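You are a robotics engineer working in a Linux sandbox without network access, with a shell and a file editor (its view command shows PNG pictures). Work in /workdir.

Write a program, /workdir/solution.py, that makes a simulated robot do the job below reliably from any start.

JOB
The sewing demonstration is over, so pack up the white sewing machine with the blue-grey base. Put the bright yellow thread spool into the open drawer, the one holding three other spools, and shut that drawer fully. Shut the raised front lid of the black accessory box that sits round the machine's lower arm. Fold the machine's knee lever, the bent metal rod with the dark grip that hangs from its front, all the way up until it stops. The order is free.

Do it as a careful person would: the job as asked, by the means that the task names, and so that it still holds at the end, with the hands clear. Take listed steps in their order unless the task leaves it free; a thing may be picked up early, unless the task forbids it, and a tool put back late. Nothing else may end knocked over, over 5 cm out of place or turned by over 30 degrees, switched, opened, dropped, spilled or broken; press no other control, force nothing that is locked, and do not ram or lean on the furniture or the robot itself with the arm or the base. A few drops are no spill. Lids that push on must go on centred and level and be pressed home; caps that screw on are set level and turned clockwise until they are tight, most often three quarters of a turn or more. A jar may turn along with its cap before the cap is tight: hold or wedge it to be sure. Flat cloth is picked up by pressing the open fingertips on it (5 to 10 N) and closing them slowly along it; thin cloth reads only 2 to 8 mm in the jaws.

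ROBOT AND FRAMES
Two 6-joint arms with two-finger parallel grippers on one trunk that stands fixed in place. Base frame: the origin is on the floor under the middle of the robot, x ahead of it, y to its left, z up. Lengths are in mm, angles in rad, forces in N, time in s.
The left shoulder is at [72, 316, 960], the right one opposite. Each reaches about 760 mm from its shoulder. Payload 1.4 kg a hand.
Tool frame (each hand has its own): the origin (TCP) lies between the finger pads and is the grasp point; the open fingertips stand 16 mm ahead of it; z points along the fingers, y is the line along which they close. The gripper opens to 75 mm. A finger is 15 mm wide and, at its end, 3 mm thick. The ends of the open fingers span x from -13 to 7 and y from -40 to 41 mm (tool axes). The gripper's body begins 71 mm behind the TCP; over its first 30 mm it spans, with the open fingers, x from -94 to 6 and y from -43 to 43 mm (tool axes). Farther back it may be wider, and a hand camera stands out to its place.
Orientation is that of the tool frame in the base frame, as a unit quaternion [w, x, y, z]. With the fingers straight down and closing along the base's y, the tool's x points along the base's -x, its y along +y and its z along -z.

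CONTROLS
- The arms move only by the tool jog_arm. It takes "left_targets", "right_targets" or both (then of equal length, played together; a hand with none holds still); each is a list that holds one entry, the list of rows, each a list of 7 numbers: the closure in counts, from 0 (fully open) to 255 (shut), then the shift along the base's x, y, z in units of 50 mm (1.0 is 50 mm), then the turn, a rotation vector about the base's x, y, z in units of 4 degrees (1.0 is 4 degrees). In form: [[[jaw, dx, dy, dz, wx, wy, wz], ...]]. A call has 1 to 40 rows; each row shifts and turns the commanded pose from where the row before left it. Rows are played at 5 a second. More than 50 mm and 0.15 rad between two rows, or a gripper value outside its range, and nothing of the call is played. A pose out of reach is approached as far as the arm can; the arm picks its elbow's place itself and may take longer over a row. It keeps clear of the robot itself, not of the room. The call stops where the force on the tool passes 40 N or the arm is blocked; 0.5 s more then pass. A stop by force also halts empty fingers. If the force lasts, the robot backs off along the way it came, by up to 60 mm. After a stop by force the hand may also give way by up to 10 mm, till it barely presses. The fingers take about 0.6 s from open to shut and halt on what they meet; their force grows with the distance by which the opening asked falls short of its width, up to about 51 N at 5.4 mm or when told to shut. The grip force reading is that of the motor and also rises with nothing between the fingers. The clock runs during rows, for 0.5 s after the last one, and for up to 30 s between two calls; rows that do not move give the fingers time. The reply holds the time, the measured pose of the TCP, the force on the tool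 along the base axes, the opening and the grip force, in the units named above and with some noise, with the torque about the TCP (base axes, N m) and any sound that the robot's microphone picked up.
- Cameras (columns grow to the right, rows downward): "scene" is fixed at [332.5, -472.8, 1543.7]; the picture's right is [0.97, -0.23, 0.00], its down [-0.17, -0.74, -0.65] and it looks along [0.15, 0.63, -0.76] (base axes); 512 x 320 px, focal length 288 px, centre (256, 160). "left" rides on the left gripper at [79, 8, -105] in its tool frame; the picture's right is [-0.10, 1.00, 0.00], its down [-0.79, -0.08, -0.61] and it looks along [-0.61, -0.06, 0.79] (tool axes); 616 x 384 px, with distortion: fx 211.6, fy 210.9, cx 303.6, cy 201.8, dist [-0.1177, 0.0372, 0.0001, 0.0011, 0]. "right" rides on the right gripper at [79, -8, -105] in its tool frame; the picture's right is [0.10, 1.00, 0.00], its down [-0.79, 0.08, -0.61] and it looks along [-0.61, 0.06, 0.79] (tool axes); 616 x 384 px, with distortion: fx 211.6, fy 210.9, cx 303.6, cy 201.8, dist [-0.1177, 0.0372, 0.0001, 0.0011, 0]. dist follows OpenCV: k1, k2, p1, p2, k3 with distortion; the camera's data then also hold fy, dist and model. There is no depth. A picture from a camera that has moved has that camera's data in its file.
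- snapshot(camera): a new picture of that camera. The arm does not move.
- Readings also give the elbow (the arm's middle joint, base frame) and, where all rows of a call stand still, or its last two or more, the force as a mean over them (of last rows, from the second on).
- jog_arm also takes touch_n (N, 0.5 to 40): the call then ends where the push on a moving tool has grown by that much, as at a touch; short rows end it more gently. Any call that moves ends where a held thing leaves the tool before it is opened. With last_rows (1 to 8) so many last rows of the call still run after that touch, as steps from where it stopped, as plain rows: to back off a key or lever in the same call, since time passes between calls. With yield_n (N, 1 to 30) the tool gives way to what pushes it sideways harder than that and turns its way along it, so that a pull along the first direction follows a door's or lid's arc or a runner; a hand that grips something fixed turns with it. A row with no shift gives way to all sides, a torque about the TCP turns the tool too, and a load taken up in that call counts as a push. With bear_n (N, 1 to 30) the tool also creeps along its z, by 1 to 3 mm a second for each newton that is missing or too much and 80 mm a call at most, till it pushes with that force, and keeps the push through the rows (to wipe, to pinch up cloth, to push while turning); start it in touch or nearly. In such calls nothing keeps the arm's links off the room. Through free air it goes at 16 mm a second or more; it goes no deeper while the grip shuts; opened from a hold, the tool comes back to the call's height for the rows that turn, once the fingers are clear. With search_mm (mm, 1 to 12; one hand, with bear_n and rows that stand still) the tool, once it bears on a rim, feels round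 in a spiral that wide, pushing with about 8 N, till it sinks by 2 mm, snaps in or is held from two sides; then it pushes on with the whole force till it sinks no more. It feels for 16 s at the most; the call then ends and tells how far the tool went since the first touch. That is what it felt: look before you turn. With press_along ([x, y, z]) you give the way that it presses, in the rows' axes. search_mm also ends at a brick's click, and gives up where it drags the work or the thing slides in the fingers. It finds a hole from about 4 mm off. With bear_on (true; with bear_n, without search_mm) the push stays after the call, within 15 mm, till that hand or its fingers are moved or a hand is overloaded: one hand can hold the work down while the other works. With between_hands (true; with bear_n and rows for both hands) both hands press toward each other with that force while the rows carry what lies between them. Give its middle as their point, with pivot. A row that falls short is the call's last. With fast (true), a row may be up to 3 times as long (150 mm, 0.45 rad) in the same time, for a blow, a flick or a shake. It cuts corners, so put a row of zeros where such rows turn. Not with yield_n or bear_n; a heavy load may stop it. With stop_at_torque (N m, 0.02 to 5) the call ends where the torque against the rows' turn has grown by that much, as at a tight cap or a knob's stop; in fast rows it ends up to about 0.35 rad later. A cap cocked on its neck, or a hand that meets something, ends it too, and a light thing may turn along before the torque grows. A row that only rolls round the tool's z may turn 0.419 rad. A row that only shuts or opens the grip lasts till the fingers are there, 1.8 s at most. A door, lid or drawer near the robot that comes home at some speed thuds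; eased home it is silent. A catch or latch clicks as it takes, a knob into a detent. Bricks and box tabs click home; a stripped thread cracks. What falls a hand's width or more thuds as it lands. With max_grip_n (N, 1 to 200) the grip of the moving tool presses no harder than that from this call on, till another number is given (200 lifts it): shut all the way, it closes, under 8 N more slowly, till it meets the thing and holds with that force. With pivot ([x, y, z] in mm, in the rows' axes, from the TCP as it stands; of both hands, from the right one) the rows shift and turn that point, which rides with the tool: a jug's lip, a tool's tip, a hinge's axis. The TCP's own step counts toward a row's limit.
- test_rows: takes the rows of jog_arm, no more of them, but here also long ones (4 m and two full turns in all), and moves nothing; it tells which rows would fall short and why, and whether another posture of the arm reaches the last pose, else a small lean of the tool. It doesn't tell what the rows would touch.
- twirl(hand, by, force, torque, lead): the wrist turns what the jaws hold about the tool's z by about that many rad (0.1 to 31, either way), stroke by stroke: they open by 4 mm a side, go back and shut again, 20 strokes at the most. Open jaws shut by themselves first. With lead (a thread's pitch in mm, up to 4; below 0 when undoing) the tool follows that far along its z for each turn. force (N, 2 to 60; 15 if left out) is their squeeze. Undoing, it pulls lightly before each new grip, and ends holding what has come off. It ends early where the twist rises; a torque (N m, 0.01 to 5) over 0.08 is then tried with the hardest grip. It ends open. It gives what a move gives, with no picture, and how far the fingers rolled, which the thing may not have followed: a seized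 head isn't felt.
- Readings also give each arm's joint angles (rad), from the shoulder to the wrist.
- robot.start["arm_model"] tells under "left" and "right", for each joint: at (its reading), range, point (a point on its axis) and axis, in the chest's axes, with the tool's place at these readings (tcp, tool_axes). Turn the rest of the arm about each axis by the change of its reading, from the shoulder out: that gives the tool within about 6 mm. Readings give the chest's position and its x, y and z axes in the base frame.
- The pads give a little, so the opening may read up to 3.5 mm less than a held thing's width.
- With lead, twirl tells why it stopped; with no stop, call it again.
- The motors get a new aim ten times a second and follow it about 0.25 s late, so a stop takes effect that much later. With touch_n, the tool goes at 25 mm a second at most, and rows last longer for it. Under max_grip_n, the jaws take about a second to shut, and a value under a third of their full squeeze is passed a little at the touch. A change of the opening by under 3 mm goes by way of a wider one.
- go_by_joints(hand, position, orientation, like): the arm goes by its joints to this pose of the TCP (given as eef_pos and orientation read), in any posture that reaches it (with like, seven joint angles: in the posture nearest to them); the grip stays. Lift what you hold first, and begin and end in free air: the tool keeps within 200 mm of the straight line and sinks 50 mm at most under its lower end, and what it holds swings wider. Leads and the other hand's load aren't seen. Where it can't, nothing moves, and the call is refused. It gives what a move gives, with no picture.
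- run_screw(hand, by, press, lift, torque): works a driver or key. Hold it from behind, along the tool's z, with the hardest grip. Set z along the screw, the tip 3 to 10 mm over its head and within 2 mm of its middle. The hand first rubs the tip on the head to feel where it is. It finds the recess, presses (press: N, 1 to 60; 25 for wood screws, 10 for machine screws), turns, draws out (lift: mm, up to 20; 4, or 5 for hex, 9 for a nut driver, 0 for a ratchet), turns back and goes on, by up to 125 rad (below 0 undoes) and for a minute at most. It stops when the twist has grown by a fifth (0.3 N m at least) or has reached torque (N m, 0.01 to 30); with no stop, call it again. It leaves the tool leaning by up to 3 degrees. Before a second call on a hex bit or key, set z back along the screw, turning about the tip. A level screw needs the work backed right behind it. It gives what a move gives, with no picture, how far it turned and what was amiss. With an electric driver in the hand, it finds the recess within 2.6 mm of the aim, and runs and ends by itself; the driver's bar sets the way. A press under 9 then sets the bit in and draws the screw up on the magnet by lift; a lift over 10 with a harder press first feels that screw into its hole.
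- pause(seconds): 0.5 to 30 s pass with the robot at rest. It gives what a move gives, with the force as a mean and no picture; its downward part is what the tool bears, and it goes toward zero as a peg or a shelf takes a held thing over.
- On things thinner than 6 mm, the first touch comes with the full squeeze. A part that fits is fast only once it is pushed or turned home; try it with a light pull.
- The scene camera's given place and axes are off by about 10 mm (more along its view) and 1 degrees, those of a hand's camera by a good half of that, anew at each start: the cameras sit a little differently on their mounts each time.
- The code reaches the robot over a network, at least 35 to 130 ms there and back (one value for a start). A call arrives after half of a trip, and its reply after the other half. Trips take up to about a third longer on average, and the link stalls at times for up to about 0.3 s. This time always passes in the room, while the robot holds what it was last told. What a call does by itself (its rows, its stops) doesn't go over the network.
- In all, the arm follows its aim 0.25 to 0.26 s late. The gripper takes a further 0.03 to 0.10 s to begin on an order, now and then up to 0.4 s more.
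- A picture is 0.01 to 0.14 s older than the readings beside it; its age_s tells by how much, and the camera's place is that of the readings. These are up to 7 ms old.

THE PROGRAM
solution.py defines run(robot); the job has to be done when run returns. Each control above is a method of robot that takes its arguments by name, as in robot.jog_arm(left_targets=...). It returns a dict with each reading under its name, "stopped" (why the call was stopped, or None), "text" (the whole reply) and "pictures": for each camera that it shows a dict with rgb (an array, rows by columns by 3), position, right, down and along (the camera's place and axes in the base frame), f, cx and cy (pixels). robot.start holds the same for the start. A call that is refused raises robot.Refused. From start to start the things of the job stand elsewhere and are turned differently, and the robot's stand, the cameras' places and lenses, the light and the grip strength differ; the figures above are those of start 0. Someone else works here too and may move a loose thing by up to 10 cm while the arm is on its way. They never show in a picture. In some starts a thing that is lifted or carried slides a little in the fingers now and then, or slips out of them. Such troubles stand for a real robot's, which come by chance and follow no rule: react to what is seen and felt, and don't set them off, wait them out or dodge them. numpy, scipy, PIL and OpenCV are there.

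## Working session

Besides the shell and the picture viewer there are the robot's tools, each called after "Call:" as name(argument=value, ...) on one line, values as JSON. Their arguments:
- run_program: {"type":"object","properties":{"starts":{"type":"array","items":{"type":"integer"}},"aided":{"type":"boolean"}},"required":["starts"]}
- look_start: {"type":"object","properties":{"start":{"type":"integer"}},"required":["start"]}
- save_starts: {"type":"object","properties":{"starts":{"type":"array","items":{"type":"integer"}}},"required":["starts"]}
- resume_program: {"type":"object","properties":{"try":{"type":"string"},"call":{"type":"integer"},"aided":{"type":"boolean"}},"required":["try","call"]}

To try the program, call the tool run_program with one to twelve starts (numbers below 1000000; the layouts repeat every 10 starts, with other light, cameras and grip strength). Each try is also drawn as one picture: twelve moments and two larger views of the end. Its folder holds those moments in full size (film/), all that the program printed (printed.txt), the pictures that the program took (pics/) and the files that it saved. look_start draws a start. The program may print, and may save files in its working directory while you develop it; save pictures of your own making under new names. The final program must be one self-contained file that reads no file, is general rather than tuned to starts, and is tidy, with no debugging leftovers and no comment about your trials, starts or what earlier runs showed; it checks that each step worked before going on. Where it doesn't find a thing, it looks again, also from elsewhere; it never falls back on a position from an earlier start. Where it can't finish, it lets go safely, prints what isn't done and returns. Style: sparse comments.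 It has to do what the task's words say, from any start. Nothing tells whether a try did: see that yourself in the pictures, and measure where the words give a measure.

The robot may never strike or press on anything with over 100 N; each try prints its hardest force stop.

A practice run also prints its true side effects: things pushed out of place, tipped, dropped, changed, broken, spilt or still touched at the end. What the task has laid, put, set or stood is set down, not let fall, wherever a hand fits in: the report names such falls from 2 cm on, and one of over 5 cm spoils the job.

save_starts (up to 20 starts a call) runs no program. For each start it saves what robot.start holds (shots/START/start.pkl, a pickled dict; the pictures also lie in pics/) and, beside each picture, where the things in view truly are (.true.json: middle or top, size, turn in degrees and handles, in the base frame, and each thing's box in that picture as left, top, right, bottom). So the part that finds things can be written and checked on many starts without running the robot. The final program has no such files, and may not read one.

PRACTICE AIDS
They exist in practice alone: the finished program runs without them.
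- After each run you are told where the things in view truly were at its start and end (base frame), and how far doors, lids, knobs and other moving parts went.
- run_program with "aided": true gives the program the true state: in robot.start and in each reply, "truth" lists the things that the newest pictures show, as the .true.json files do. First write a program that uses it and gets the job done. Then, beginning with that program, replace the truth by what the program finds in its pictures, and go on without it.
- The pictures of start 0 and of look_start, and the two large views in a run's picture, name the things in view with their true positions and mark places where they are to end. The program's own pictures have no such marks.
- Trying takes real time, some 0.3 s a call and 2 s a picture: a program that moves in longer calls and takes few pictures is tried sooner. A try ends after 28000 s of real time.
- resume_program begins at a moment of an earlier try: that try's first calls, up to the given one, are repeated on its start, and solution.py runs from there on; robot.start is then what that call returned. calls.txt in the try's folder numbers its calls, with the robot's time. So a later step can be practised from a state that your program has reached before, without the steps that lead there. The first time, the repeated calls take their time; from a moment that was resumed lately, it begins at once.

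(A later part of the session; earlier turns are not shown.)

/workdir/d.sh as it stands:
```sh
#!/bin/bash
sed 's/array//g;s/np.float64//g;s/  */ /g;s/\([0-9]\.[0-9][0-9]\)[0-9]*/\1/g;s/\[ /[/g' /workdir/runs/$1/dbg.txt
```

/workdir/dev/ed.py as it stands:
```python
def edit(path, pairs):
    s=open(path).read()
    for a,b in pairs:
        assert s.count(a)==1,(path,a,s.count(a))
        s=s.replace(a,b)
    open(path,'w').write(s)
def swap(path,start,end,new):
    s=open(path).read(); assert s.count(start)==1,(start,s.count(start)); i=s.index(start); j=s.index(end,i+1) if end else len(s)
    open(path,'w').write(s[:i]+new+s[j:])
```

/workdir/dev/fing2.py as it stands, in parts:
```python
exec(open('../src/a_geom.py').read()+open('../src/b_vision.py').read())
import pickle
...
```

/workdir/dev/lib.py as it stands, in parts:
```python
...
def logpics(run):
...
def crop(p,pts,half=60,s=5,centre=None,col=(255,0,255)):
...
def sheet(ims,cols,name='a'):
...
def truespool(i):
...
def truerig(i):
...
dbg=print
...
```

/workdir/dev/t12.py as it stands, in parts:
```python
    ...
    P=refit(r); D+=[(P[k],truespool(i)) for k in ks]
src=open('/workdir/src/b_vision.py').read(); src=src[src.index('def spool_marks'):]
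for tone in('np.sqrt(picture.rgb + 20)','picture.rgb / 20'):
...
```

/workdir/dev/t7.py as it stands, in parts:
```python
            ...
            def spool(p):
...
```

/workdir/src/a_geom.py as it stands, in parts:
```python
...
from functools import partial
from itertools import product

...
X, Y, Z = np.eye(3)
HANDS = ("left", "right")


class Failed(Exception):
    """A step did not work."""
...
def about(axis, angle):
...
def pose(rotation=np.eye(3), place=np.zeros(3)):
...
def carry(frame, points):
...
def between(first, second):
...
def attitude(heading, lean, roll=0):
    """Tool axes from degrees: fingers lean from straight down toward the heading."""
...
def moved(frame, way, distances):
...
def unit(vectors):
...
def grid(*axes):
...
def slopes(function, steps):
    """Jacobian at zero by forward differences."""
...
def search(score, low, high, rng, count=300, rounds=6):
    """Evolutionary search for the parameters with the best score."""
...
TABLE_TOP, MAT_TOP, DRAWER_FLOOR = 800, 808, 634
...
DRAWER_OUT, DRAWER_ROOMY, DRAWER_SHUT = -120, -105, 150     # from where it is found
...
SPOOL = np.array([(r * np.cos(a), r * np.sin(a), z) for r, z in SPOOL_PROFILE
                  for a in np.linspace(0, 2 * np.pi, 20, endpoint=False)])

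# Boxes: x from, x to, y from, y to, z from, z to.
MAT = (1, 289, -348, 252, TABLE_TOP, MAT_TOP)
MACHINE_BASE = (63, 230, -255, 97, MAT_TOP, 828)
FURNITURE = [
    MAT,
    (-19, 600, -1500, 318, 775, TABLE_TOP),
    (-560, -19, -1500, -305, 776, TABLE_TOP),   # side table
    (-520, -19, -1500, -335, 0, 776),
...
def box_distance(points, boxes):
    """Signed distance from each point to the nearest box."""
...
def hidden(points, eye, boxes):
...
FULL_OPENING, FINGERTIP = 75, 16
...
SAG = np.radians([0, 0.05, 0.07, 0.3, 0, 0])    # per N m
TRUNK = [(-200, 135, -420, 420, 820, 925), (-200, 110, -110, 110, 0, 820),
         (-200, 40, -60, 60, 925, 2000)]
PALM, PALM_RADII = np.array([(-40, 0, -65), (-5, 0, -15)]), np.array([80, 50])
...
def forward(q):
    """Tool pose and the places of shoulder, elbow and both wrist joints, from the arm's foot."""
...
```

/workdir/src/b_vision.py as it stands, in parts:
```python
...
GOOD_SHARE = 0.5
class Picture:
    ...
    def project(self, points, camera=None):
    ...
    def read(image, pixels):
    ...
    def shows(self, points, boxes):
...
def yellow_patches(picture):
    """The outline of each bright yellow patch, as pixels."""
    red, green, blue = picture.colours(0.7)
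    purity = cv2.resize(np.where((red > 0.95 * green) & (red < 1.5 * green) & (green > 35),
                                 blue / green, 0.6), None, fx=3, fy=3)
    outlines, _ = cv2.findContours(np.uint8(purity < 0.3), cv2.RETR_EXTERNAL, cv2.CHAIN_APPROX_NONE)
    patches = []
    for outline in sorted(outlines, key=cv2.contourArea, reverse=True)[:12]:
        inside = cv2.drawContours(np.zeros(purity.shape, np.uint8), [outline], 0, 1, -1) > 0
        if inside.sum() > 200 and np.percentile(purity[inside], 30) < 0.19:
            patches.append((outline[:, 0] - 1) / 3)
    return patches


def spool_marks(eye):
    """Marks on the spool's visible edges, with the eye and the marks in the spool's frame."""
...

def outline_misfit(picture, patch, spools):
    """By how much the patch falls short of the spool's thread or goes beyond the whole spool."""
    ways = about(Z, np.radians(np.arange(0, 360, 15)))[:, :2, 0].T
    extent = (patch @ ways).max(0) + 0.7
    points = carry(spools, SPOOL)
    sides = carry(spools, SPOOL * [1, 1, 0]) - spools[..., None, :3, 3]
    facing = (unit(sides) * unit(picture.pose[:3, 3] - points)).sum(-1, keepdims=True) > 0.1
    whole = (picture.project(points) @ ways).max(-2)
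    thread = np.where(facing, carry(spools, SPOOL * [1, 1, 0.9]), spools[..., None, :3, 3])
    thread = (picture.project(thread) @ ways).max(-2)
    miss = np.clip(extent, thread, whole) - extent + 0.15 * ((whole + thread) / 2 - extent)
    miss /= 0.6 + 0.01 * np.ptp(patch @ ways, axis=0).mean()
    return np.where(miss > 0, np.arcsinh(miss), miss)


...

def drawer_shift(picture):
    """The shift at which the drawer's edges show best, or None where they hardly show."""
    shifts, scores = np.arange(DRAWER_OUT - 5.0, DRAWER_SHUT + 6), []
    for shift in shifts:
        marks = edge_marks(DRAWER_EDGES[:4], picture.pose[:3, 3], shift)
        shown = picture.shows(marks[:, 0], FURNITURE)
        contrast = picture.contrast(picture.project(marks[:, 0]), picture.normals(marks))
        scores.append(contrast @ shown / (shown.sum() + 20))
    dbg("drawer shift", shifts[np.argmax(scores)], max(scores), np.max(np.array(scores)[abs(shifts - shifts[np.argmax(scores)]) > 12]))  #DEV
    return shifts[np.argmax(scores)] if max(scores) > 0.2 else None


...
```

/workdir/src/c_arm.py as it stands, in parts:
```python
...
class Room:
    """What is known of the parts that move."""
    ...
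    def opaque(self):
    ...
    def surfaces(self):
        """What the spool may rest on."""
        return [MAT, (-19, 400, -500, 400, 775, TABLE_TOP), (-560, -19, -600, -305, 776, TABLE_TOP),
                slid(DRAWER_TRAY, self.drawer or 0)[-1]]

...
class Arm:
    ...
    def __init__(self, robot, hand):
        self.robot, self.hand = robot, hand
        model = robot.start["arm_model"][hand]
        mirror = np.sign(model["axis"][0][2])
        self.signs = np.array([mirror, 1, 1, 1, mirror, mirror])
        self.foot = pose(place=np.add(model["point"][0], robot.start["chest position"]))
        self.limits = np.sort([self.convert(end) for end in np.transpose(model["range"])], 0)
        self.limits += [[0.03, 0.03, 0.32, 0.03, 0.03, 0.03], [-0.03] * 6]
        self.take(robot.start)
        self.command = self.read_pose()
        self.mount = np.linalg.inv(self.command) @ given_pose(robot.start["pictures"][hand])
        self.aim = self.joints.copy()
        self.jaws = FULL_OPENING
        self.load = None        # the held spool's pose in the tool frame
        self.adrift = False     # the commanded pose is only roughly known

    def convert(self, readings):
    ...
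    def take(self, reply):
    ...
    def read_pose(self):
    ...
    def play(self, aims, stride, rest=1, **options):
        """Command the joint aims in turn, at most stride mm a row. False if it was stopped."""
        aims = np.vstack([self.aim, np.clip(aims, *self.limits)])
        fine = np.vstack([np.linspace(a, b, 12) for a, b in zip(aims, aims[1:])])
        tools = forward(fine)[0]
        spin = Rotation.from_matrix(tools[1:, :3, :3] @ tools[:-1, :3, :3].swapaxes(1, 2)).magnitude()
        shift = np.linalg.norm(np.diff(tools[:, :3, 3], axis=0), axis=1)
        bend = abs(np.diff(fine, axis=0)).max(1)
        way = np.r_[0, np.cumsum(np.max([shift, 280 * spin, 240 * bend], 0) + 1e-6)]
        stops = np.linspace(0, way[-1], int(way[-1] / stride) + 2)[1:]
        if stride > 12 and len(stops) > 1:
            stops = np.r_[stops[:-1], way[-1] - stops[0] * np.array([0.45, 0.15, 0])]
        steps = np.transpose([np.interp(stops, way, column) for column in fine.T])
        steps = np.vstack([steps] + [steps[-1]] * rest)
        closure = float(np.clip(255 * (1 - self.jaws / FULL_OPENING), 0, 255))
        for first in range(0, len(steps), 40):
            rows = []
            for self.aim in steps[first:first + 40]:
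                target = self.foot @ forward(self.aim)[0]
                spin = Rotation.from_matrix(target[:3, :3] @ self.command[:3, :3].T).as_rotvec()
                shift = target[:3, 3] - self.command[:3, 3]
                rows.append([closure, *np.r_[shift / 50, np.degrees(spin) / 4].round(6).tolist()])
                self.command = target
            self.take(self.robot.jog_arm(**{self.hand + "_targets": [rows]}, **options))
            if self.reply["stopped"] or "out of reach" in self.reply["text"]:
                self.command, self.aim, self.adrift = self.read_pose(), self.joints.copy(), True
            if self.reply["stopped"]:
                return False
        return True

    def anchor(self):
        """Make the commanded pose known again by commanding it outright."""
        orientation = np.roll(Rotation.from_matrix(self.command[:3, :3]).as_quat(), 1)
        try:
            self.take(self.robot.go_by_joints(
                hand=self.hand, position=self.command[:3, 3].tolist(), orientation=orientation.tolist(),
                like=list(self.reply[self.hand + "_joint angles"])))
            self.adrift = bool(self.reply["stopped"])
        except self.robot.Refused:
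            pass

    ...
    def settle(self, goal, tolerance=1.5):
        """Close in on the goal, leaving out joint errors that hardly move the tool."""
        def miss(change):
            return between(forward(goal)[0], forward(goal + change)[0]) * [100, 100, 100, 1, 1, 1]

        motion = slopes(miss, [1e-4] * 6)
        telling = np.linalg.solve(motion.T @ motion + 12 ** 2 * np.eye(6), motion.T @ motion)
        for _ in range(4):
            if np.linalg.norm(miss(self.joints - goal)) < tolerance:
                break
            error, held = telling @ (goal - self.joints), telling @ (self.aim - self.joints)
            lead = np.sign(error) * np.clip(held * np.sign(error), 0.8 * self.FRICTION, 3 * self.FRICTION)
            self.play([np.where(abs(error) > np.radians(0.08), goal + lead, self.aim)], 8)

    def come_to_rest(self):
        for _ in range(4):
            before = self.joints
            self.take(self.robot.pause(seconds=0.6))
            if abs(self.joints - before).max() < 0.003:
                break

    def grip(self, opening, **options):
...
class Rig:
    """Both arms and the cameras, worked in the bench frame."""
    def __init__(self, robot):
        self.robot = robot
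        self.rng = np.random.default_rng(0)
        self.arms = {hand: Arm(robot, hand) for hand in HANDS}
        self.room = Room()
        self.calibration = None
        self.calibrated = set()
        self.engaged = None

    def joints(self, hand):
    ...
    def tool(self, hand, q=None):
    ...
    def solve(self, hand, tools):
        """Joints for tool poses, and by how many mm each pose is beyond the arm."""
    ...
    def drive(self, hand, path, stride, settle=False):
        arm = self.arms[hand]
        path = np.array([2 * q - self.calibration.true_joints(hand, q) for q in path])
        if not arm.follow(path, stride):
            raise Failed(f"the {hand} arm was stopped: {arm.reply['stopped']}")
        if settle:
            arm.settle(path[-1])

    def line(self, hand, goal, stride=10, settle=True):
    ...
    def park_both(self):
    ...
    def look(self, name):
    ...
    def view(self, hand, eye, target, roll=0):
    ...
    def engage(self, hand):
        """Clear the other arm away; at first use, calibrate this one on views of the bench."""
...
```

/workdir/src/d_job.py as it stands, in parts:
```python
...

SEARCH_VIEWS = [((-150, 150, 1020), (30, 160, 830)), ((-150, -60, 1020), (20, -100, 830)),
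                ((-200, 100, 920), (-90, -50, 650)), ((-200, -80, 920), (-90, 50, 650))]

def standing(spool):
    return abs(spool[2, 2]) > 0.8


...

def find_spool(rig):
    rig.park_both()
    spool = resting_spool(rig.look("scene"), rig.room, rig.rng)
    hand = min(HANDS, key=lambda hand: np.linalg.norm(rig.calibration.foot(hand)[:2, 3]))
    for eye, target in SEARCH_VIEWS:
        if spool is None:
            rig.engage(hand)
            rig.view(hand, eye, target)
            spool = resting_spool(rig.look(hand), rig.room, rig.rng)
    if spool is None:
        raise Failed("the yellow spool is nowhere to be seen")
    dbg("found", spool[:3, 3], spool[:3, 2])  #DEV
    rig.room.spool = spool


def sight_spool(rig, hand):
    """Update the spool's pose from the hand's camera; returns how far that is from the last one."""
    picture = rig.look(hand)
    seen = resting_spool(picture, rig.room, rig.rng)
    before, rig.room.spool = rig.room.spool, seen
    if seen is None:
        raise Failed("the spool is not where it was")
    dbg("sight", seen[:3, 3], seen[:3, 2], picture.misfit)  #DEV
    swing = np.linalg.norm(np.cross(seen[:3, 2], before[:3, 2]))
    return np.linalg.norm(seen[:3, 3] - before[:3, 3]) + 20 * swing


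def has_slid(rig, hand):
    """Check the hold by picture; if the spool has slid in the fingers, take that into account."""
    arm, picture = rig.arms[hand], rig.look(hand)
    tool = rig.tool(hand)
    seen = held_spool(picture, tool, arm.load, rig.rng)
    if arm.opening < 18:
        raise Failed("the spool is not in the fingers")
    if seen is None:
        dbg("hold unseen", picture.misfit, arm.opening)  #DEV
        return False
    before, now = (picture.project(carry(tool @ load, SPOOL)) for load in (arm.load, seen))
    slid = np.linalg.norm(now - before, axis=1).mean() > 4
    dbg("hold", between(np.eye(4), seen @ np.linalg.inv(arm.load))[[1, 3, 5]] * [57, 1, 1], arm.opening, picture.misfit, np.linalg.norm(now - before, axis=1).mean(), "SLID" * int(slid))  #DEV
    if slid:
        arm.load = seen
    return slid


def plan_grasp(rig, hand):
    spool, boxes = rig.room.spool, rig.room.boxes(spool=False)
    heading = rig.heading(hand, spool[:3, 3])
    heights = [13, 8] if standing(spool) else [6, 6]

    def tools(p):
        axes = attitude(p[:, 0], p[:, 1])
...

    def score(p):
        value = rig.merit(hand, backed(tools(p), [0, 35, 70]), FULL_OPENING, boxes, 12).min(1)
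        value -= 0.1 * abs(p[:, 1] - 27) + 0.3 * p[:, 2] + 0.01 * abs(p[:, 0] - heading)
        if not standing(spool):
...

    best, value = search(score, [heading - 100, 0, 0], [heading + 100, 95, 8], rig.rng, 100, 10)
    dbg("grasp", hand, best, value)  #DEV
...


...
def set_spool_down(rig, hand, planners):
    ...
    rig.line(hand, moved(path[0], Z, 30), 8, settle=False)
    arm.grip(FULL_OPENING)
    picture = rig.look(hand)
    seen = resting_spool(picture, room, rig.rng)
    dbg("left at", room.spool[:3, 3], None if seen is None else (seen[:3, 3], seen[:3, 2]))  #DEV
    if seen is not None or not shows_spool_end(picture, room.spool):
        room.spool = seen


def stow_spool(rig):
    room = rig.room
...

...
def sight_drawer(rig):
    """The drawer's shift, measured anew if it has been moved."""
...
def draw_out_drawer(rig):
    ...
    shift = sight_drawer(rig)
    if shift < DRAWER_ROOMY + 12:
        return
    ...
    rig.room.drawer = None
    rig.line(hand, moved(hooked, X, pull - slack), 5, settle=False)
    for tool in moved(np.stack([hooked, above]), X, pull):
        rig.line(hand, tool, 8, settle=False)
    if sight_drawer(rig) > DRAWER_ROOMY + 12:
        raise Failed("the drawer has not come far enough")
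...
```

```bash
cd /workdir && python - <<'E'
exec(open('dev/ed.py').read())
edit('src/a_geom.py',[
("""TRUNK = [(-200, 135, -420, 420, 820, 925), (-200, 110, -110, 110, 0, 820),
         (-200, 40, -60, 60, 925, 2000)]""","""TRUNK = [(-200, 135, -420, 420, 820, 925), (-200, 168, -420, 420, 780, 855),
         (-200, 110, -110, 110, 0, 820), (-200, 40, -60, 60, 925, 2000)]"""),
("""                  for a in np.linspace(0, 2 * np.pi, 20, endpoint=False)])
""","""                  for a in np.linspace(0, 2 * np.pi, 20, endpoint=False)])
THREAD = np.vstack([SPOOL[:20] + share * (SPOOL[20:] - SPOOL[:20]) for share in np.linspace(0.05, 0.95, 9)])
"""),
("MACHINE_BASE = (","MAT_FRINGE = (-2, 8, -348, 252, TABLE_TOP, 815)\nMACHINE_BASE = ("),
])
swap('src/b_vision.py','def outline_misfit(','def drawer_shift','''class SpoolFit:
    """Fits the spool to a yellow patch; pose_of maps four parameters (unit prior) to its pose."""

    WAYS = about(Z, np.radians(np.arange(0, 360, 15)))[:, :2, 0].T

    def __init__(self, picture, patch, pose_of, boxes, doubt=0):
        self.picture, self.patch, self.pose_of, self.boxes = picture, patch, pose_of, boxes + [MAT_FRINGE]
        self.size = np.ptp(patch @ self.WAYS, axis=0).mean()
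        self.rough, self.cost = np.zeros(4), np.inf
        for _ in range(2):
            self.thread = THREAD[picture.shows(carry(pose_of(self.rough), THREAD), self.boxes)]
            if len(self.thread) < len(THREAD) / 5:
                self.cost = np.inf
                break
            best = least_squares(lambda z: np.r_[self.misfit(z), z], self.rough, max_nfev=15)
            self.rough, self.cost = best.x, best.cost + doubt

    def misfit(self, z):
        """By how much the patch falls short of the visible thread or goes beyond the whole spool."""
        spools, picture = self.pose_of(z), self.picture
        extent, centres = (self.patch @ self.WAYS).max(0) + 0.7, spools[..., None, :3, 3]
        points, sides = carry(spools, self.thread), carry(spools, self.thread * [1, 1, 0]) - centres
        facing = (unit(sides) * unit(picture.pose[:3, 3] - points)).sum(-1, keepdims=True) > 0.1
        whole = (picture.project(carry(spools, SPOOL)) @ self.WAYS).max(-2)
        thread = np.where(facing, points, points.mean(-2, keepdims=True))
        thread = (picture.project(thread) @ self.WAYS).max(-2)
        miss = np.clip(extent, thread, whole) - extent + 0.15 * np.clip((whole + thread) / 2 - extent, -4, 4)
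        miss /= 0.6 + 0.01 * self.size
        return np.where(miss > 0, np.arcsinh(miss), miss)

    def sharpened(self, rng):
        """The spool's pose, refined on its edges."""
        picture, pose_of, rough = self.picture, self.pose_of, self.rough
        marks = spool_marks(np.linalg.solve(pose_of(rough), picture.pose[:, 3])[:3])
        shown = picture.shows(carry(pose_of(rough), marks[:, 0]), self.boxes)
        normals = picture.normals(carry(pose_of(rough), marks))
        gradients = np.gradient(cv2.GaussianBlur(picture.rgb / 20, (0, 0), 0.7), axis=(1, 0))
        motion = slopes(lambda z: picture.project(carry(pose_of(rough + z), SPOOL)).ravel(), [0.01] * 4)
        stiffness = motion.T @ motion / len(motion) / (0.5 + 0.04 * self.size) ** 2
        shape = np.linalg.cholesky(np.linalg.inv(np.eye(4) / 4 + stiffness))

        def score(steps):
            z = rough + steps @ shape.T
            pixels = picture.project(carry(pose_of(z), marks[:, 0]))
            across = sum(picture.read(gradients[k], pixels) * normals[:, k, None] for k in range(2))
            strength = np.log(np.linalg.norm(across, axis=-1) + 0.3) @ shown
            return strength - 0.5 * (z ** 2).sum(1) - 0.1 * (self.misfit(z) ** 2).sum(1)

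        return pose_of(rough + shape @ search(score, [-1] * 4, [1] * 4, rng, 120)[0])


def resting_spool(picture, room, rng):
    """The pose of the spool, standing or lying on something, if the picture shows it."""
    def near(spool, spreads):
        return lambda z: pose(about(Z, z[..., 3]) @ spool[:3, :3], spool[:3, 3] + z[..., :3] * spreads)

    postures = [(np.eye(3), 0), (about(X, np.pi), 15)]
    postures += [(attitude(yaw, 86.5), 15) for yaw in range(0, 360, 60)]
    solid, patches, fits = room.opaque(), yellow_patches(picture), []
    height = 1.3 if picture.share >= GOOD_SHARE else 2.5
    if room.spool is not None:
        fits = [SpoolFit(picture, patch, near(room.spool, [3, 3, height]), solid, -5) for patch in patches]
    for patch, (x0, x1, y0, y1, _, top) in product(patches, room.surfaces()):
        places = grid(np.arange(x0, x1, 8), np.arange(y0, y1, 8), [top + 21]).T
        size = np.ptp(patch, axis=0).mean()
        expected = 45 * picture.focal[0] / np.linalg.norm(places - picture.pose[:3, 3], axis=1)
        mismatch = np.linalg.norm(picture.project(places) - patch.mean(0), axis=1) / size
        mismatch += 0.5 * abs(np.log(size / expected))
        for axes, doubt in postures if mismatch.min() < 0.6 else []:
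            guess = pose(axes, [*places[mismatch.argmin(), :2], top - (SPOOL @ axes[2]).min()])
            fit = SpoolFit(picture, patch, near(guess, [60, 60, height]), solid, doubt)
            foot = np.array([*fit.pose_of(fit.rough)[:2, 3], top + 2])
            if box_distance(foot, [(x0, x1, y0, y1, 0, top)]) < 5 and box_distance(foot, solid) > -2:
                fits.append(fit)
    best = min(fits, key=lambda fit: fit.cost, default=None)
    picture.misfit = best and best.cost  #DEV
    return best.sharpened(rng) if best and best.cost < 40 else None


def held_spool(picture, room, tool, load, rng):
    """The spool's pose in the tool frame, if the picture shows it clearly between the fingers."""
    def pose_of(z):
        return tool @ pose(about(Y, 0.12 * z[..., 3]), z[..., :3] * [4, 1, 4]) @ load

    fits = [SpoolFit(picture, patch, pose_of, room.opaque()) for patch in yellow_patches(picture)]
    best = min(fits, key=lambda fit: fit.cost, default=None)
    picture.misfit = best and best.cost  #DEV
    return np.linalg.solve(tool, best.sharpened(rng)) if best and best.cost < 25 else None


''')
swap('src/c_arm.py','        closure = float(','    def anchor(','''        closure = float(np.clip(255 * (1 - self.jaws / FULL_OPENING), 0, 255))
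        for part in np.split(steps, range(40, len(steps), 40)):
            targets = np.vstack([[self.command], self.foot @ forward(part)[0]])
            spin = Rotation.from_matrix(targets[1:, :3, :3] @ targets[:-1, :3, :3].swapaxes(1, 2))
            rows = np.c_[np.diff(targets[:, :3, 3], axis=0) / 50, spin.as_rotvec(degrees=True) / 4]
            rows = [[closure, *row] for row in rows.round(6).tolist()]
            self.take(self.robot.jog_arm(**{self.hand + "_targets": [rows]}, **options))
            for change in np.diff(np.vstack([self.aim, part]), axis=0):
                self.slack = np.clip(self.slack + change, -self.FRICTION, self.FRICTION)
            self.command, self.aim = targets[-1], part[-1]
            if self.reply["stopped"] or "out of reach" in self.reply["text"]:
                short = np.linalg.norm(between(self.command, self.read_pose()) * POSE_WEIGHTS)
                self.command, self.aim, self.adrift = self.read_pose(), self.joints.copy(), True
                if self.reply["stopped"] or short > 12:
                    return False
        return True

''')
swap('src/c_arm.py','            error, held = telling','    def come_to_rest','''            error = telling @ (goal - self.joints)
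            way = np.sign(error) * (abs(error) > np.radians(0.08))
            self.play([self.aim + way * (abs(error) + np.maximum(0.5 * self.FRICTION - way * self.slack, 0))], 8)

''')
edit('src/c_arm.py',[
("forward(goal + change)[0]) * [100, 100, 100, 1, 1, 1]","forward(goal + change)[0]) * POSE_WEIGHTS"),
("        self.adrift = False     # the commanded pose is only roughly known\n","        self.adrift = True      # the commanded pose is only roughly known\n"),
("        self.aim = self.joints.copy()\n        self.jaws","        self.aim = self.joints.copy()\n        self.slack = np.zeros(6)    # how far the aim leans on each joint's friction\n        self.jaws"),
("""            raise Failed(f"the {hand} arm was stopped: {arm.reply['stopped']}")""","""            raise Failed(f"the {hand} arm was stopped on its way")"""),
("""        return [MAT, (-19, 400, -500, 400, 775, TABLE_TOP), (-560, -19, -600, -305, 776, TABLE_TOP),""",
 """        return [MAT, (-19, 250, -450, 400, 775, TABLE_TOP), (-300, -19, -500, -305, 776, TABLE_TOP),"""),
])
edit('src/a_geom.py',[('HANDS = ("left", "right")\n','HANDS = ("left", "right")\nPOSE_WEIGHTS = np.array([100, 100, 100, 1, 1, 1])     # turn and shift, both as mm\n')])
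edit('src/d_job.py',[
("held_spool(picture, tool, arm.load, rig.rng)","held_spool(picture, rig.room, tool, arm.load, rig.rng)"),
("value -= 0.1 * abs(p[:, 1] - 27) + 0.3 * p[:, 2] + 0.01 * abs(p[:, 0] - heading)",
 "value -= np.interp(p[:, 1], [0, 35, 55, 70, 95], [3, 0, 1, 3, 15])\n        value -= 0.5 * p[:, 2] + 0.01 * abs(p[:, 0] - heading)"),
("[heading + 100, 95, 8]","[heading + 100, 95, 6]"),
("""    rig.line(hand, moved(hooked, X, pull - slack), 5, settle=False)
""","""    goal, lead = moved(hooked, X, pull - slack), 0
    for _ in range(4):
        rig.line(hand, moved(goal, -X, lead), 5, settle=False)
        lag = rig.tool(hand)[0, 3] - goal[0, 3]
        dbg("pull", lead, lag, rig.arms[hand].force)  #DEV
        if lag < 4:
            break
        lead = min(lead + lag, 40)
"""),
("    if shift < DRAWER_ROOMY + 12:","    if shift < DRAWER_ROOMY + 15:"),
("sight_drawer(rig) > DRAWER_ROOMY + 12","sight_drawer(rig) >= DRAWER_ROOMY + 15"),
])
swap('src/d_job.py','SEARCH_VIEWS = [','def standing(','''SEARCH_VIEWS = [((-230, 70, 1020), (10, 70, 810)), ((-150, 150, 1020), (30, 160, 830)),
                ((-150, -60, 1020), (20, -100, 830)), ((-280, 0, 930), (-60, 0, 650)),
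                ((-170, 120, 920), (-130, -50, 650)), ((-170, -90, 920), (-130, 50, 650))]


''')
swap('src/d_job.py','def find_spool(','def sight_spool(','''def find_spool(rig):
    def pictures():
        for eye, target in SEARCH_VIEWS:
            rig.view(rig.engaged, eye, target)
            yield rig.look(rig.engaged)
        rig.park_both()
        yield rig.look("scene")

    rig.engage(rig.engaged)
    for picture in pictures():
        rig.room.spool = resting_spool(picture, rig.room, rig.rng)
        if rig.room.spool is not None:
            dbg("found", rig.room.spool[:3, 3], rig.room.spool[:3, 2], picture.misfit)  #DEV
            return
    raise Failed("the yellow spool is nowhere to be seen")


''')
swap('src/d_job.py','    arm.grip(FULL_OPENING)\n    picture','def stow_spool(','''    arm.grip(FULL_OPENING)
    dbg("left at", room.spool[:3, 3])  #DEV
    rig.view(hand, [room.spool[0, 3] - 200, room.spool[1, 3], 960], room.spool[:3, 3])
    sight_spool(rig, hand)


''')
edit('src/c_arm.py',[("        self.engaged = None\n",'        self.engaged = "right"\n')])
E
./mk.sh; cd dev; cat > t22.py <<'E'
from lib import *
rng=np.random.default_rng(0)
for run in sys.argv[1:]:
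    true=truespool(int(run.split('start')[1])); print(run,true)
    for k,p in enumerate(logpics('/workdir/runs/'+run)):
        room=Room(); vars(room).update(p.d['room'])
        if k<3 or p.opening<70 or k>45: continue
        if room.spool is not None and np.linalg.norm(room.spool[:3,3]-true)>30: break
        o=[]
        for prior in (None,pose(place=true+[2,-2,0])):
            room.spool=prior; t=time.process_time(); s=resting_spool(p,room,rng)
            o+=[None if s is None else (s[:3,3]-true).round(),'' if s is None or s[2,2]>.9 else 'TILT',p.misfit and round(min(p.misfit,999))]
        print(k,p.name[0],p.pose[:3,3].round(),*o,round(time.process_time()-t,1))
E
python t22.py 011_start5 011_start4 | sed 's/  */ /g'
```

```text
011_start5 [ 33. 231. 833.]
3 r [-278. -184. 1060.] [ 1. 2. -0.] 1 [0. 1. 0.] -3 0.3
4 r [-207. -48. 1075.] [ 0. -1. 1.] 5 [ 1. -1. 0.] 1 0.3
5 r [-319. -48. 954.] [-1. 0. 0.] 1 [-0. 1. 0.] -3 0.4
6 r [-221. -101. 990.] None None None None 0.0
13 s [-272. -371. 1647.] [ 0. -1. -0.] 2 [ 0. -1. -0.] -2 0.4
14 r [-120. 154. 798.] [-3. 1. -1.] 1 [-2. 1. -1.] -4 0.4
15 r [-108. 160. 785.] [-0. 1. 2.] 3 [-2. 0. -1.] -2 0.4
16 r [-74. 175. 783.] [-0. 0. 0.] 2 [-0. 0. -0.] -3 0.4
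17 r [-41. 191. 790.] [-13. -9. -9.] TILT 16 [-13. -9. -9.] TILT 16 0.5
18 s [-272. -372. 1646.] [ 0. -1. 0.] 2 [ 0. -1. 0.] -2 0.4
19 r [-119. 154. 796.] [-3. 0. -1.] 1 [-2. 1. -1.] -4 0.4
20 r [-86. 170. 790.] [-2. 1. -1.] 1 [-2. 0. -2.] -3 0.4
21 r [-53. 184. 788.] [-10. -26. -9.] TILT 18 [-10. -25. -8.] TILT 18 0.5
22 s [-272. -373. 1646.] [ 0. -1. 0.] 1 [ 0. -1. -0.] -3 0.3
23 r [-119. 153. 797.] [-3. -0. -1.] 1 [-2. 0. -1.] -4 0.4
24 r [-107. 158. 787.] [-2. -3. -0.] 1 [-2. -3. -0.] -4 0.4
25 r [-76. 168. 781.] [ 0. -3. -1.] 3 [ 1. -3. -1.] -2 0.4
26 r [-41. 183. 783.] None None None 59 0.0
27 s [-272. -373. 1646.] [ 0. -1. -0.] 2 [ 0. -1. 0.] -3 0.4
28 r [-118. 155. 799.] [-3. 0. 0.] 1 [-2. 1. 1.] -4 0.4
29 r [-109. 159. 788.] [-2. -1. 0.] 2 [-3. -2. -2.] -4 0.4
30 r [-79. 169. 779.] [ 0. -2. -0.] 4 [ 1. -2. 0.] -1 0.4
31 r [-40. 188. 786.] None None [ 2. -0. -0.] 40 0.1
32 s [-272. -374. 1646.] [ 0. -1. -0.] 2 [ 0. -1. 0.] -2 0.4
33 r [-120. 152. 796.] [-3. 0. -2.] 1 [-2. 1. -2.] -4 0.4
34 r [-108. 159. 786.] [-3. -0. 1.] 2 [-1. 1. 0.] -3 0.4
35 r [-77. 172. 781.] [-1. -2. -1.] 6 [-1. -2. -1.] 2 0.4
36 r [-40. 186. 792.] [ -9. -11. -8.] TILT 17 [ -9. -11. -9.] TILT 17 0.7
011_start4 [ 15.2 67.7 833. ]
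3 l [-296. 173. 1065.] [-0. -0. 0.] 7 [ 1. -0. -0.] 2 0.4
4 l [-190. 142. 1039.] [-1. -0. 1.] 5 [-0. -0. 1.] 1 0.4
5 l [-316. 60. 957.] [-1. -0. 0.] 8 [-0. -0. 0.] 5 0.4
6 l [-172. 112. 1015.] [-2. -0. 2.] 24 [-1. -1. 2.] 21 0.4
13 s [-314. -467. 1572.] [-1. -0. 0.] 4 [-1. 0. 0.] 1 0.4
14 l [-132. 86. 958.] [-1. 0. 1.] 8 [-1. 0. 1.] 5 0.4
15 l [-115. 87. 928.] [-1. 0. 1.] 4 [-1. 0. 1.] 1 0.4
16 l [-95. 85. 897.] [-1. -1. 1.] 3 [-1. -1. 1.] 0 0.5
```

```bash
cd /workdir && python - <<'E'
exec(open('dev/ed.py').read())
edit('src/d_job.py',[("""    picture = rig.look(hand)
    seen = resting_spool(picture, rig.room, rig.rng)
""","""    picture = rig.look(hand)
    if hidden(carry(rig.room.spool, THREAD), picture.pose[:3, 3], [MAT_FRINGE, TABLE]).mean() > 0.4:
        return 0
    seen = resting_spool(picture, rig.room, rig.rng)
""")])
edit('src/a_geom.py',[("""FURNITURE = [
    MAT,
    (-19, 600, -1500, 318, 775, TABLE_TOP),
""","""TABLE = (-19, 600, -1500, 318, 775, TABLE_TOP)
FURNITURE = [
    MAT,
    TABLE,
""")])
E
./mk.sh; cd dev; python - <<'E'
from lib import *
ims=[]
for run,ks in (('011_start4',(3,6,14)),('011_start2',(15,16)),('011_start5',(6,20,21))):
  P=logpics('../runs/'+run); t=truespool(int(run[-1]))
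  for k in ks:
    p=P[k]; pts=carry(pose(place=t),SPOOL); im=crop(p,pts,45,4); c=np.int32(p.project(pts).mean(0))-45
    print(k,hidden(carry(pose(place=t),THREAD),p.pose[:3,3],[MAT_FRINGE,TABLE]).mean())
    for patch in yellow_patches(p): cv2.polylines(im,[np.int32((patch-c)*4)],True,(255,0,0),1)
    ims.append(im[::-1,::-1])
sheet(ims,4)
E
```

```text
3 0.022222222222222223
6 0.022222222222222223
14 0.022222222222222223
15 0.0
16 0.0
6 0.0
20 0.2722222222222222
21 0.38333333333333336
```

View /workdir/v/a.png

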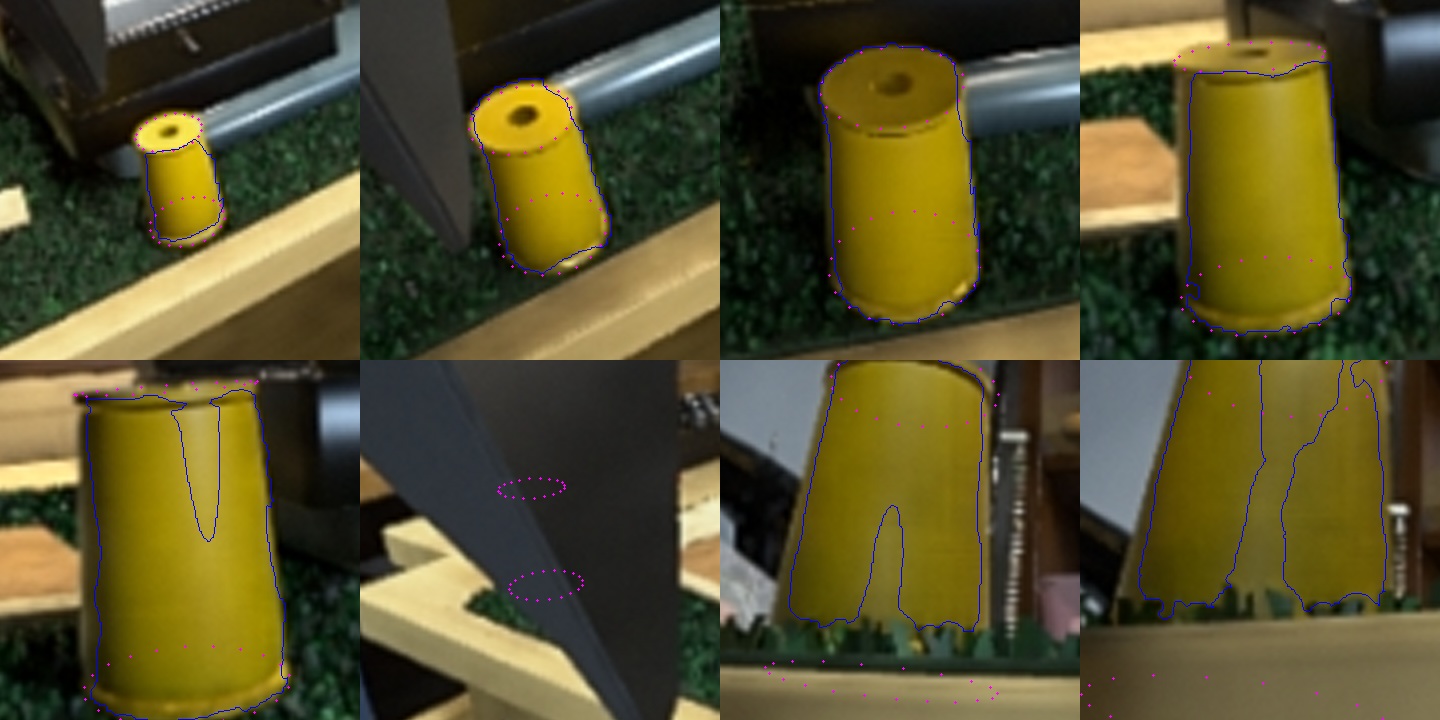

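```bash
cd /workdir && python - <<'E'
exec(open('dev/ed.py').read())
edit('src/b_vision.py',[("""            patches.append((outline[:, 0] - 1) / 3)
    return patches
""","""            patches.append((outline[:, 0] - 1) / 3)
    return patches + [np.vstack([a, b]) for a, b in combinations(patches, 2)
                      if np.linalg.norm(a[::5, None] - b[::5], axis=2).min() < 0.3 * np.ptp(a, axis=0).max()]
"""),('"""The outline of each bright yellow patch, as pixels."""','"""Outlines of the bright yellow patches, and of pairs that a highlight may have split."""')])
edit('src/a_geom.py',[("import product","import combinations, product"),("TABLE_TOP, 815)","TABLE_TOP, 817)")])
edit('src/d_job.py',[("TABLE]).mean() > 0.4","TABLE]).mean() > 0.5")])
E
./mk.sh; cd dev; python t22.py 011_start5 | sed 's/  */ /g' | grep "^17\|^21\|^26\|^31\|^36"; cat > t23.py <<'E'
from lib import *
class Stop(Exception): pass
def eng(s,h): raise Stop
Rig.engage=eng; Rig.park_both=lambda s:0
for i in (5,2,0,4):
    rig=truerig(i)
    for f,d in ((shut_drawer,-110),(shut_drawer,-95),(shut_drawer,140)):
        rig.room.drawer=d
        try: f(rig)
        except (Stop,Failed): pass
    rig.room.spool=pose(place=truespool(i)); rig.room.drawer=-105
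    for h in HANDS: plan_grasp(rig,h)
E
python t23.py | sed 's/array//g;s/np.float64//g;s/\([0-9]\.[0-9]\)[0-9]*/\1/g;s/  */ /g'
```

```text
17 r [-41. 191. 790.] [ 0. 1. -2.] 3 [ 0. 1. -2.] -1 0.9
21 r [-53. 184. 788.] [ 0. -1. -1.] 6 [ 0. -1. -1.] 1 0.9
26 r [-41. 183. 783.] None None None 47 0.0
31 r [-40. 188. 786.] None None [ 2. -0. -1.] 34 0.1
36 r [-40. 186. 792.] [ 1. -2. -2.] 1 [ 1. -2. -2.] -5 1.1
hand right {'left': (([120. , 685. , -32. , 79.2, 0.5]), (-153.6)), 'right': (([ 34.1, 655. , -12.2, 76.1, 14.8]), (17.5))}
hand right {'left': (([120. , 685. , -30.2, 79.9, 0.6]), (-153.2)), 'right': (([ 29. , 656.2, -0.4, 74.9, 14.7]), (19.9))}
hand right {'left': (([120. , 685. , -30.4, 80.3, 9.4]), (-154.2)), 'right': (([ 0.6, 684.7, 0. , 78.2, 0. ]), (21.9))}
grasp left [-22.5 73.5 0. ] 6.3
grasp right [24.2 78.5 0. ] 3.4
hand right {'left': (([ 13.1, 655. , 8. , 70. , 14.9]), (8.0)), 'right': (([-36.1, 683.3, -0.3, 70.7, 15. ]), (10.5))}
hand left {'left': (([ -7.2, 683.1, 0.6, 72.4, 15. ]), (14.2)), 'right': (([-49.2, 684.2, 0.4, 72.4, 15. ]), (13.5))}
hand left {'left': (([ 32. , 680. , -0.3, 75.6, 0. ]), (21.3)), 'right': (([-99.1, 682.6, -0.1, 76.8, 0.8]), (19.9))}
grasp left [-14.7 43.1 0. ] 11.5
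grasp right [38.4 88.3 6. ] -81.4
hand left {'left': (([-61.5, 684.7, -14.6, 77.7, 15. ]), (14.5)), 'right': (([-119.2, 685. , 1.7, 70. , 8.2]), (7.2))}
hand left {'left': (([-56.2, 672.3, -15.6, 78.6, 15. ]), (15.5)), 'right': (([-120. , 685. , 2.9, 70.2, 6.6]), (7.3))}
hand left {'left': (([ -0.1, 672.6, -0.1, 77.4, 0.2]), (21.9)), 'right': (([-120. , 685. , 1.8, 70. , 0. ]), (8.0))}
grasp left [-37.7 35. 0. ] 11.9
grasp right [14.9 76.6 6. ] -1.0
hand right {'left': (([ 9.4, 685. , -30. , 77.9, 14.9]), (3.3)), 'right': (([-65.5, 677.1, 0. , 76. , 10.7]), (19.6))}
hand right {'left': (([ 40.1, 655.2, -26.2, 73.5, 14.8]), (5.1)), 'right': (([ -2.9, 683.7, -0. , 75.4, 15. ]), (20.4))}
hand right {'left': (([ 85.1, 678.1, -4.5, 76.6, 9.7]), (18.8)), 'right': (([ -1.2, 685. , -0.3, 75.5, 0. ]), (21.9))}
grasp left [-6.6 35. 0. ] 11.4
grasp right [-4. 44.4 0. ] 11.5
```

Call:
run_program(starts=[5,2,3])

```text
start 5: the program ran to its end; ended at 441 s after 214 calls; force stops 0; side effects: none; picture: runs/012_start5/film.png
truly, at the start (base frame, mm): thread spool middle [753.0, 12.0, 833.0], turned -90.0 degrees; notions drawer top [720.0, -219.0, 634.0], turned -90.0 degrees; notions drawer middle [716.0, -219.0, 665.0], slid to 150.0 (shut 0.0, open 270.0); accessory box front lid middle [777.0, -199.0, 875.0], turned to 100.0 degrees (shut 0.0, open 100.0); folding knee lever arm middle [751.0, -422.0, 851.0], turned to -0.0 degrees (shut 0.0, open 80.0); knee lever middle [606.0, -422.0, 657.0], turned to -0.0 degrees (shut 0.0, open 12.0); pencil middle [620.0, -230.0, 638.0], turned -87.0 degrees; tape measure middle [670.0, -130.0, 667.0], turned -80.0 degrees; button thread spool middle [710.0, -262.0, 656.0], turned -90.0 degrees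; button thread spool middle [700.0, -210.0, 656.0], turned -90.0 degrees; blind stitch box middle [784.0, 355.0, 912.0], turned -90.0 degrees; blind stitch box lid middle [784.0, 355.0, 917.0], turned -90.0 degrees; buttonhole kit box lid middle [782.0, 387.0, 864.0], turned -90.0 degrees; button thread spool middle [720.0, -314.0, 656.0], turned -90.0 degrees; buttonhole kit box middle [782.0, 387.0, 859.0], turned -90.0 degrees; full bobbin middle [804.0, -209.0, 836.0], turned -90.0 degrees
truly, at the end (base frame, mm): thread spool middle [909.0, -196.0, 659.0], turned -103.0 degrees; notions drawer top [870.0, -219.0, 634.0], turned -90.0 degrees; notions drawer middle [866.0, -219.0, 665.0], slid to -0.0 (shut 0.0, open 270.0); accessory box front lid middle [806.0, -196.0, 863.0], turned to -0.0 degrees (shut 0.0, open 100.0); folding knee lever arm middle [785.0, -419.0, 893.0], turned to 80.0 degrees (shut 0.0, open 80.0); knee lever middle [568.0, -417.0, 1001.0], turned to -0.0 degrees (shut 0.0, open 12.0)
truly, parts that move: notions drawer slides from 0 (shut) to 270 (open) mm: 150 at the start, -0 to 241.1 on the way, -0 at the end; accessory box front lid turns from 0 (shut) to 100 (open) degrees: 100 at the start, -0 to 100 on the way, -0 at the end; folding knee lever arm turns from 0 (shut) to 80 (open) degrees: -0 at the start, -0 to 80 on the way, 80 at the end; knee lever turns from 0 (shut) to 12 (open) degrees: -0 at the start, -0 to -0 on the way, -0 at the end; stitch width slider slides from 0 (shut) to 62 (open) mm: 0 at the start, 0 to 0 on the way, 0 at the end; stitch length lever turns from 0 (shut) to 56 (open) degrees: 0 at the start, 0 to 0.1 on the way, 0.1 at the end; hand wheel turns from 0 (shut) to 360 (open) degrees: 0 at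 the start, 0 to 0 on the way, 0 at the end; clutch knob turns from 0 (shut) to 60 (open) degrees: 0 at the start, 0 to 0 on the way, 0 at the end

start 2: the program ran to its end; ended at 384 s after 188 calls; force stops 0; side effects: none; picture: runs/012_start2/film.png
truly, at the start (base frame, mm): thread spool middle [699.0, 173.0, 833.0], turned 154.0 degrees; notions drawer top [670.0, 31.0, 634.0], turned -90.0 degrees; notions drawer middle [666.0, 31.0, 665.0], slid to 150.0 (shut 0.0, open 270.0); accessory box front lid middle [727.0, 51.0, 875.0], turned to 100.0 degrees (shut 0.0, open 100.0); folding knee lever arm middle [701.0, -172.0, 851.0], turned to -0.0 degrees (shut 0.0, open 80.0); knee lever middle [556.0, -172.0, 657.0], turned to -0.0 degrees (shut 0.0, open 12.0); leather strap middle [580.0, -565.0, 801.0], turned -86.0 degrees; repair ticket middle [734.0, -385.0, 801.0], its own corners [[682.0, -353.0, 800.0], [687.0, -423.0, 800.0], [787.0, -416.0, 800.0], [782.0, -346.0, 800.0]], 100% lying open; tape measure middle [620.0, 120.0, 667.0], turned -80.0 degrees; leather strap middle [575.0, -625.0, 801.0], turned -95.0 degrees; leather offcut middle [795.0, 215.0, 812.0], turned -90.0 degrees; pencil middle [570.0, 20.0, 638.0], turned -87.0 degrees; leather patch middle [796.0, 213.0, 809.0], turned -90.0 degrees; full bobbin middle [754.0, 91.0, 835.0], turned -90.0 degrees; full bobbin middle [710.0, -578.0, 809.0], turned -90.0 degrees; button thread spool middle [670.0, -64.0, 656.0], turned -90.0 degrees
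truly, at the end (base frame, mm): notions drawer middle [816.0, 31.0, 665.0], slid to -0.0 (shut 0.0, open 270.0); accessory box front lid middle [753.0, 52.0, 863.0], turned to -0.0 degrees (shut 0.0, open 100.0); folding knee lever arm middle [733.0, -171.0, 893.0], turned to 80.0 degrees (shut 0.0, open 80.0); knee lever middle [517.0, -169.0, 1001.0], turned to -0.0 degrees (shut 0.0, open 12.0)
truly, parts that move: notions drawer slides from 0 (shut) to 270 (open) mm: 150 at the start, -0 to 244.5 on the way, -0 at the end; accessory box front lid turns from 0 (shut) to 100 (open) degrees: 100 at the start, -0 to 100 on the way, -0 at the end; folding knee lever arm turns from 0 (shut) to 80 (open) degrees: -0 at the start, -0 to 80 on the way, 80 at the end; knee lever turns from 0 (shut) to 12 (open) degrees: -0 at the start, -0 to -0 on the way, -0 at the end; clutch knob turns from 0 (shut) to 60 (open) degrees: 0 at the start, 0 to 0 on the way, 0 at the end; hand wheel turns from 0 (shut) to 360 (open) degrees: 0 at the start, 0 to 0 on the way, 0 at the end; stitch length lever turns from 0 (shut) to 56 (open) degrees: 0 at the start, 0 to 0.1 on the way, 0.1 at the end; stitch width slider slides from 0 (shut) to 62 (open) mm: 0 at the start, 0 to 0 on the way, 0 at the end

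start 3: the program ran to its end; ended at 412 s after 183 calls; force stops 0; side effects: none; picture: runs/012_start3/film.png
truly, at the start (base frame, mm): thread spool middle [489.0, 297.0, 833.0], turned -54.0 degrees; notions drawer middle [590.0, 139.0, 665.0], slid to 150.0 (shut 0.0, open 270.0); accessory box front lid middle [619.0, 197.0, 875.0], turned to 100.0 degrees (shut 0.0, open 100.0); folding knee lever arm middle [758.0, 20.0, 851.0], turned to -0.0 degrees (shut 0.0, open 80.0); blind stitch box lid middle [233.0, 593.0, 917.0], turned -45.0 degrees; buttonhole kit box lid middle [209.0, 614.0, 864.0], turned -45.0 degrees; lamp holder middle [387.0, 588.0, 850.0], turned -45.0 degrees; needle bar middle [355.0, 725.0, 942.0], slid to 0.1 (shut -2.0, open 27.0); safety glasses middle [460.0, 494.0, 818.0], turned -142.0 degrees; wrench socket middle [495.0, 574.0, 824.0], turned -45.0 degrees; divided tub middle [74.0, 781.0, 872.0], turned -45.0 degrees; wrench socket middle [509.0, 560.0, 824.0], turned -45.0 degrees; wrench socket middle [506.0, 586.0, 824.0], turned -45.0 degrees; sealed foot pack middle [441.0, 750.0, 891.0], turned -45.0 degrees; hemmer foot middle [259.0, 827.0, 875.0], turned -45.0 degrees; wrench socket middle [523.0, 546.0, 824.0], turned -45.0 degrees
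truly, at the end (base frame, mm): notions drawer middle [696.0, 245.0, 665.0], slid to -0.0 (shut 0.0, open 270.0); accessory box front lid middle [640.0, 215.0, 863.0], turned to -0.0 degrees (shut 0.0, open 100.0); folding knee lever arm middle [786.0, 44.0, 892.0], turned to 78.0 degrees (shut 0.0, open 80.0); blind stitch box lid middle [233.0, 593.0, 917.0], turned -45.0 degrees; buttonhole kit box lid middle [209.0, 614.0, 864.0], turned -45.0 degrees; clamp lamp shade middle [510.0, 415.0, 1264.0], turned to 0.0 degrees (shut -30.0, open 30.0); lamp holder middle [387.0, 588.0, 850.0], turned -45.0 degrees; safety glasses middle [460.0, 494.0, 818.0], turned -142.0 degrees; thread tension dial middle [622.0, 312.0, 1045.0], turned to 90.0 degrees (shut 0.0, open 180.0); leather offcut middle [553.0, 360.0, 812.0], turned -45.0 degrees; leather patch middle [555.0, 359.0, 809.0], turned -45.0 degrees; socket holder middle [538.0, 589.0, 812.0], turned -45.0 degrees; sealed foot pack middle [441.0, 750.0, 891.0], turned -45.0 degrees
truly, parts that move: notions drawer slides from 0 (shut) to 270 (open) mm: 150 at the start, -0 to 254.8 on the way, -0 at the end; accessory box front lid turns from 0 (shut) to 100 (open) degrees: 100 at the start, -0 to 100 on the way, -0 at the end; folding knee lever arm turns from 0 (shut) to 80 (open) degrees: -0 at the start, -0 to 80 on the way, 78 at the end; needle bar slides from -2 (shut) to 27 (open) mm: 0.1 at the start, 0.1 to 0.1 on the way, 0.1 at the end; clamp lamp shade turns from -30 (shut) to 30 (open) degrees: 0 at the start, 0 to 0 on the way, 0 at the end; thread tension dial turns from 0 (shut) to 180 (open) degrees: 90 at the start, 90 to 90 on the way, 90 at the end; stitch width slider slides from 0 (shut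) to 62 (open) mm: 0 at the start, 0 to 0 on the way, 0 at the end; presser foot slides from 0 (shut) to 12 (open) mm: -0 at the start, -0 to -0 on the way, -0 at the end
```

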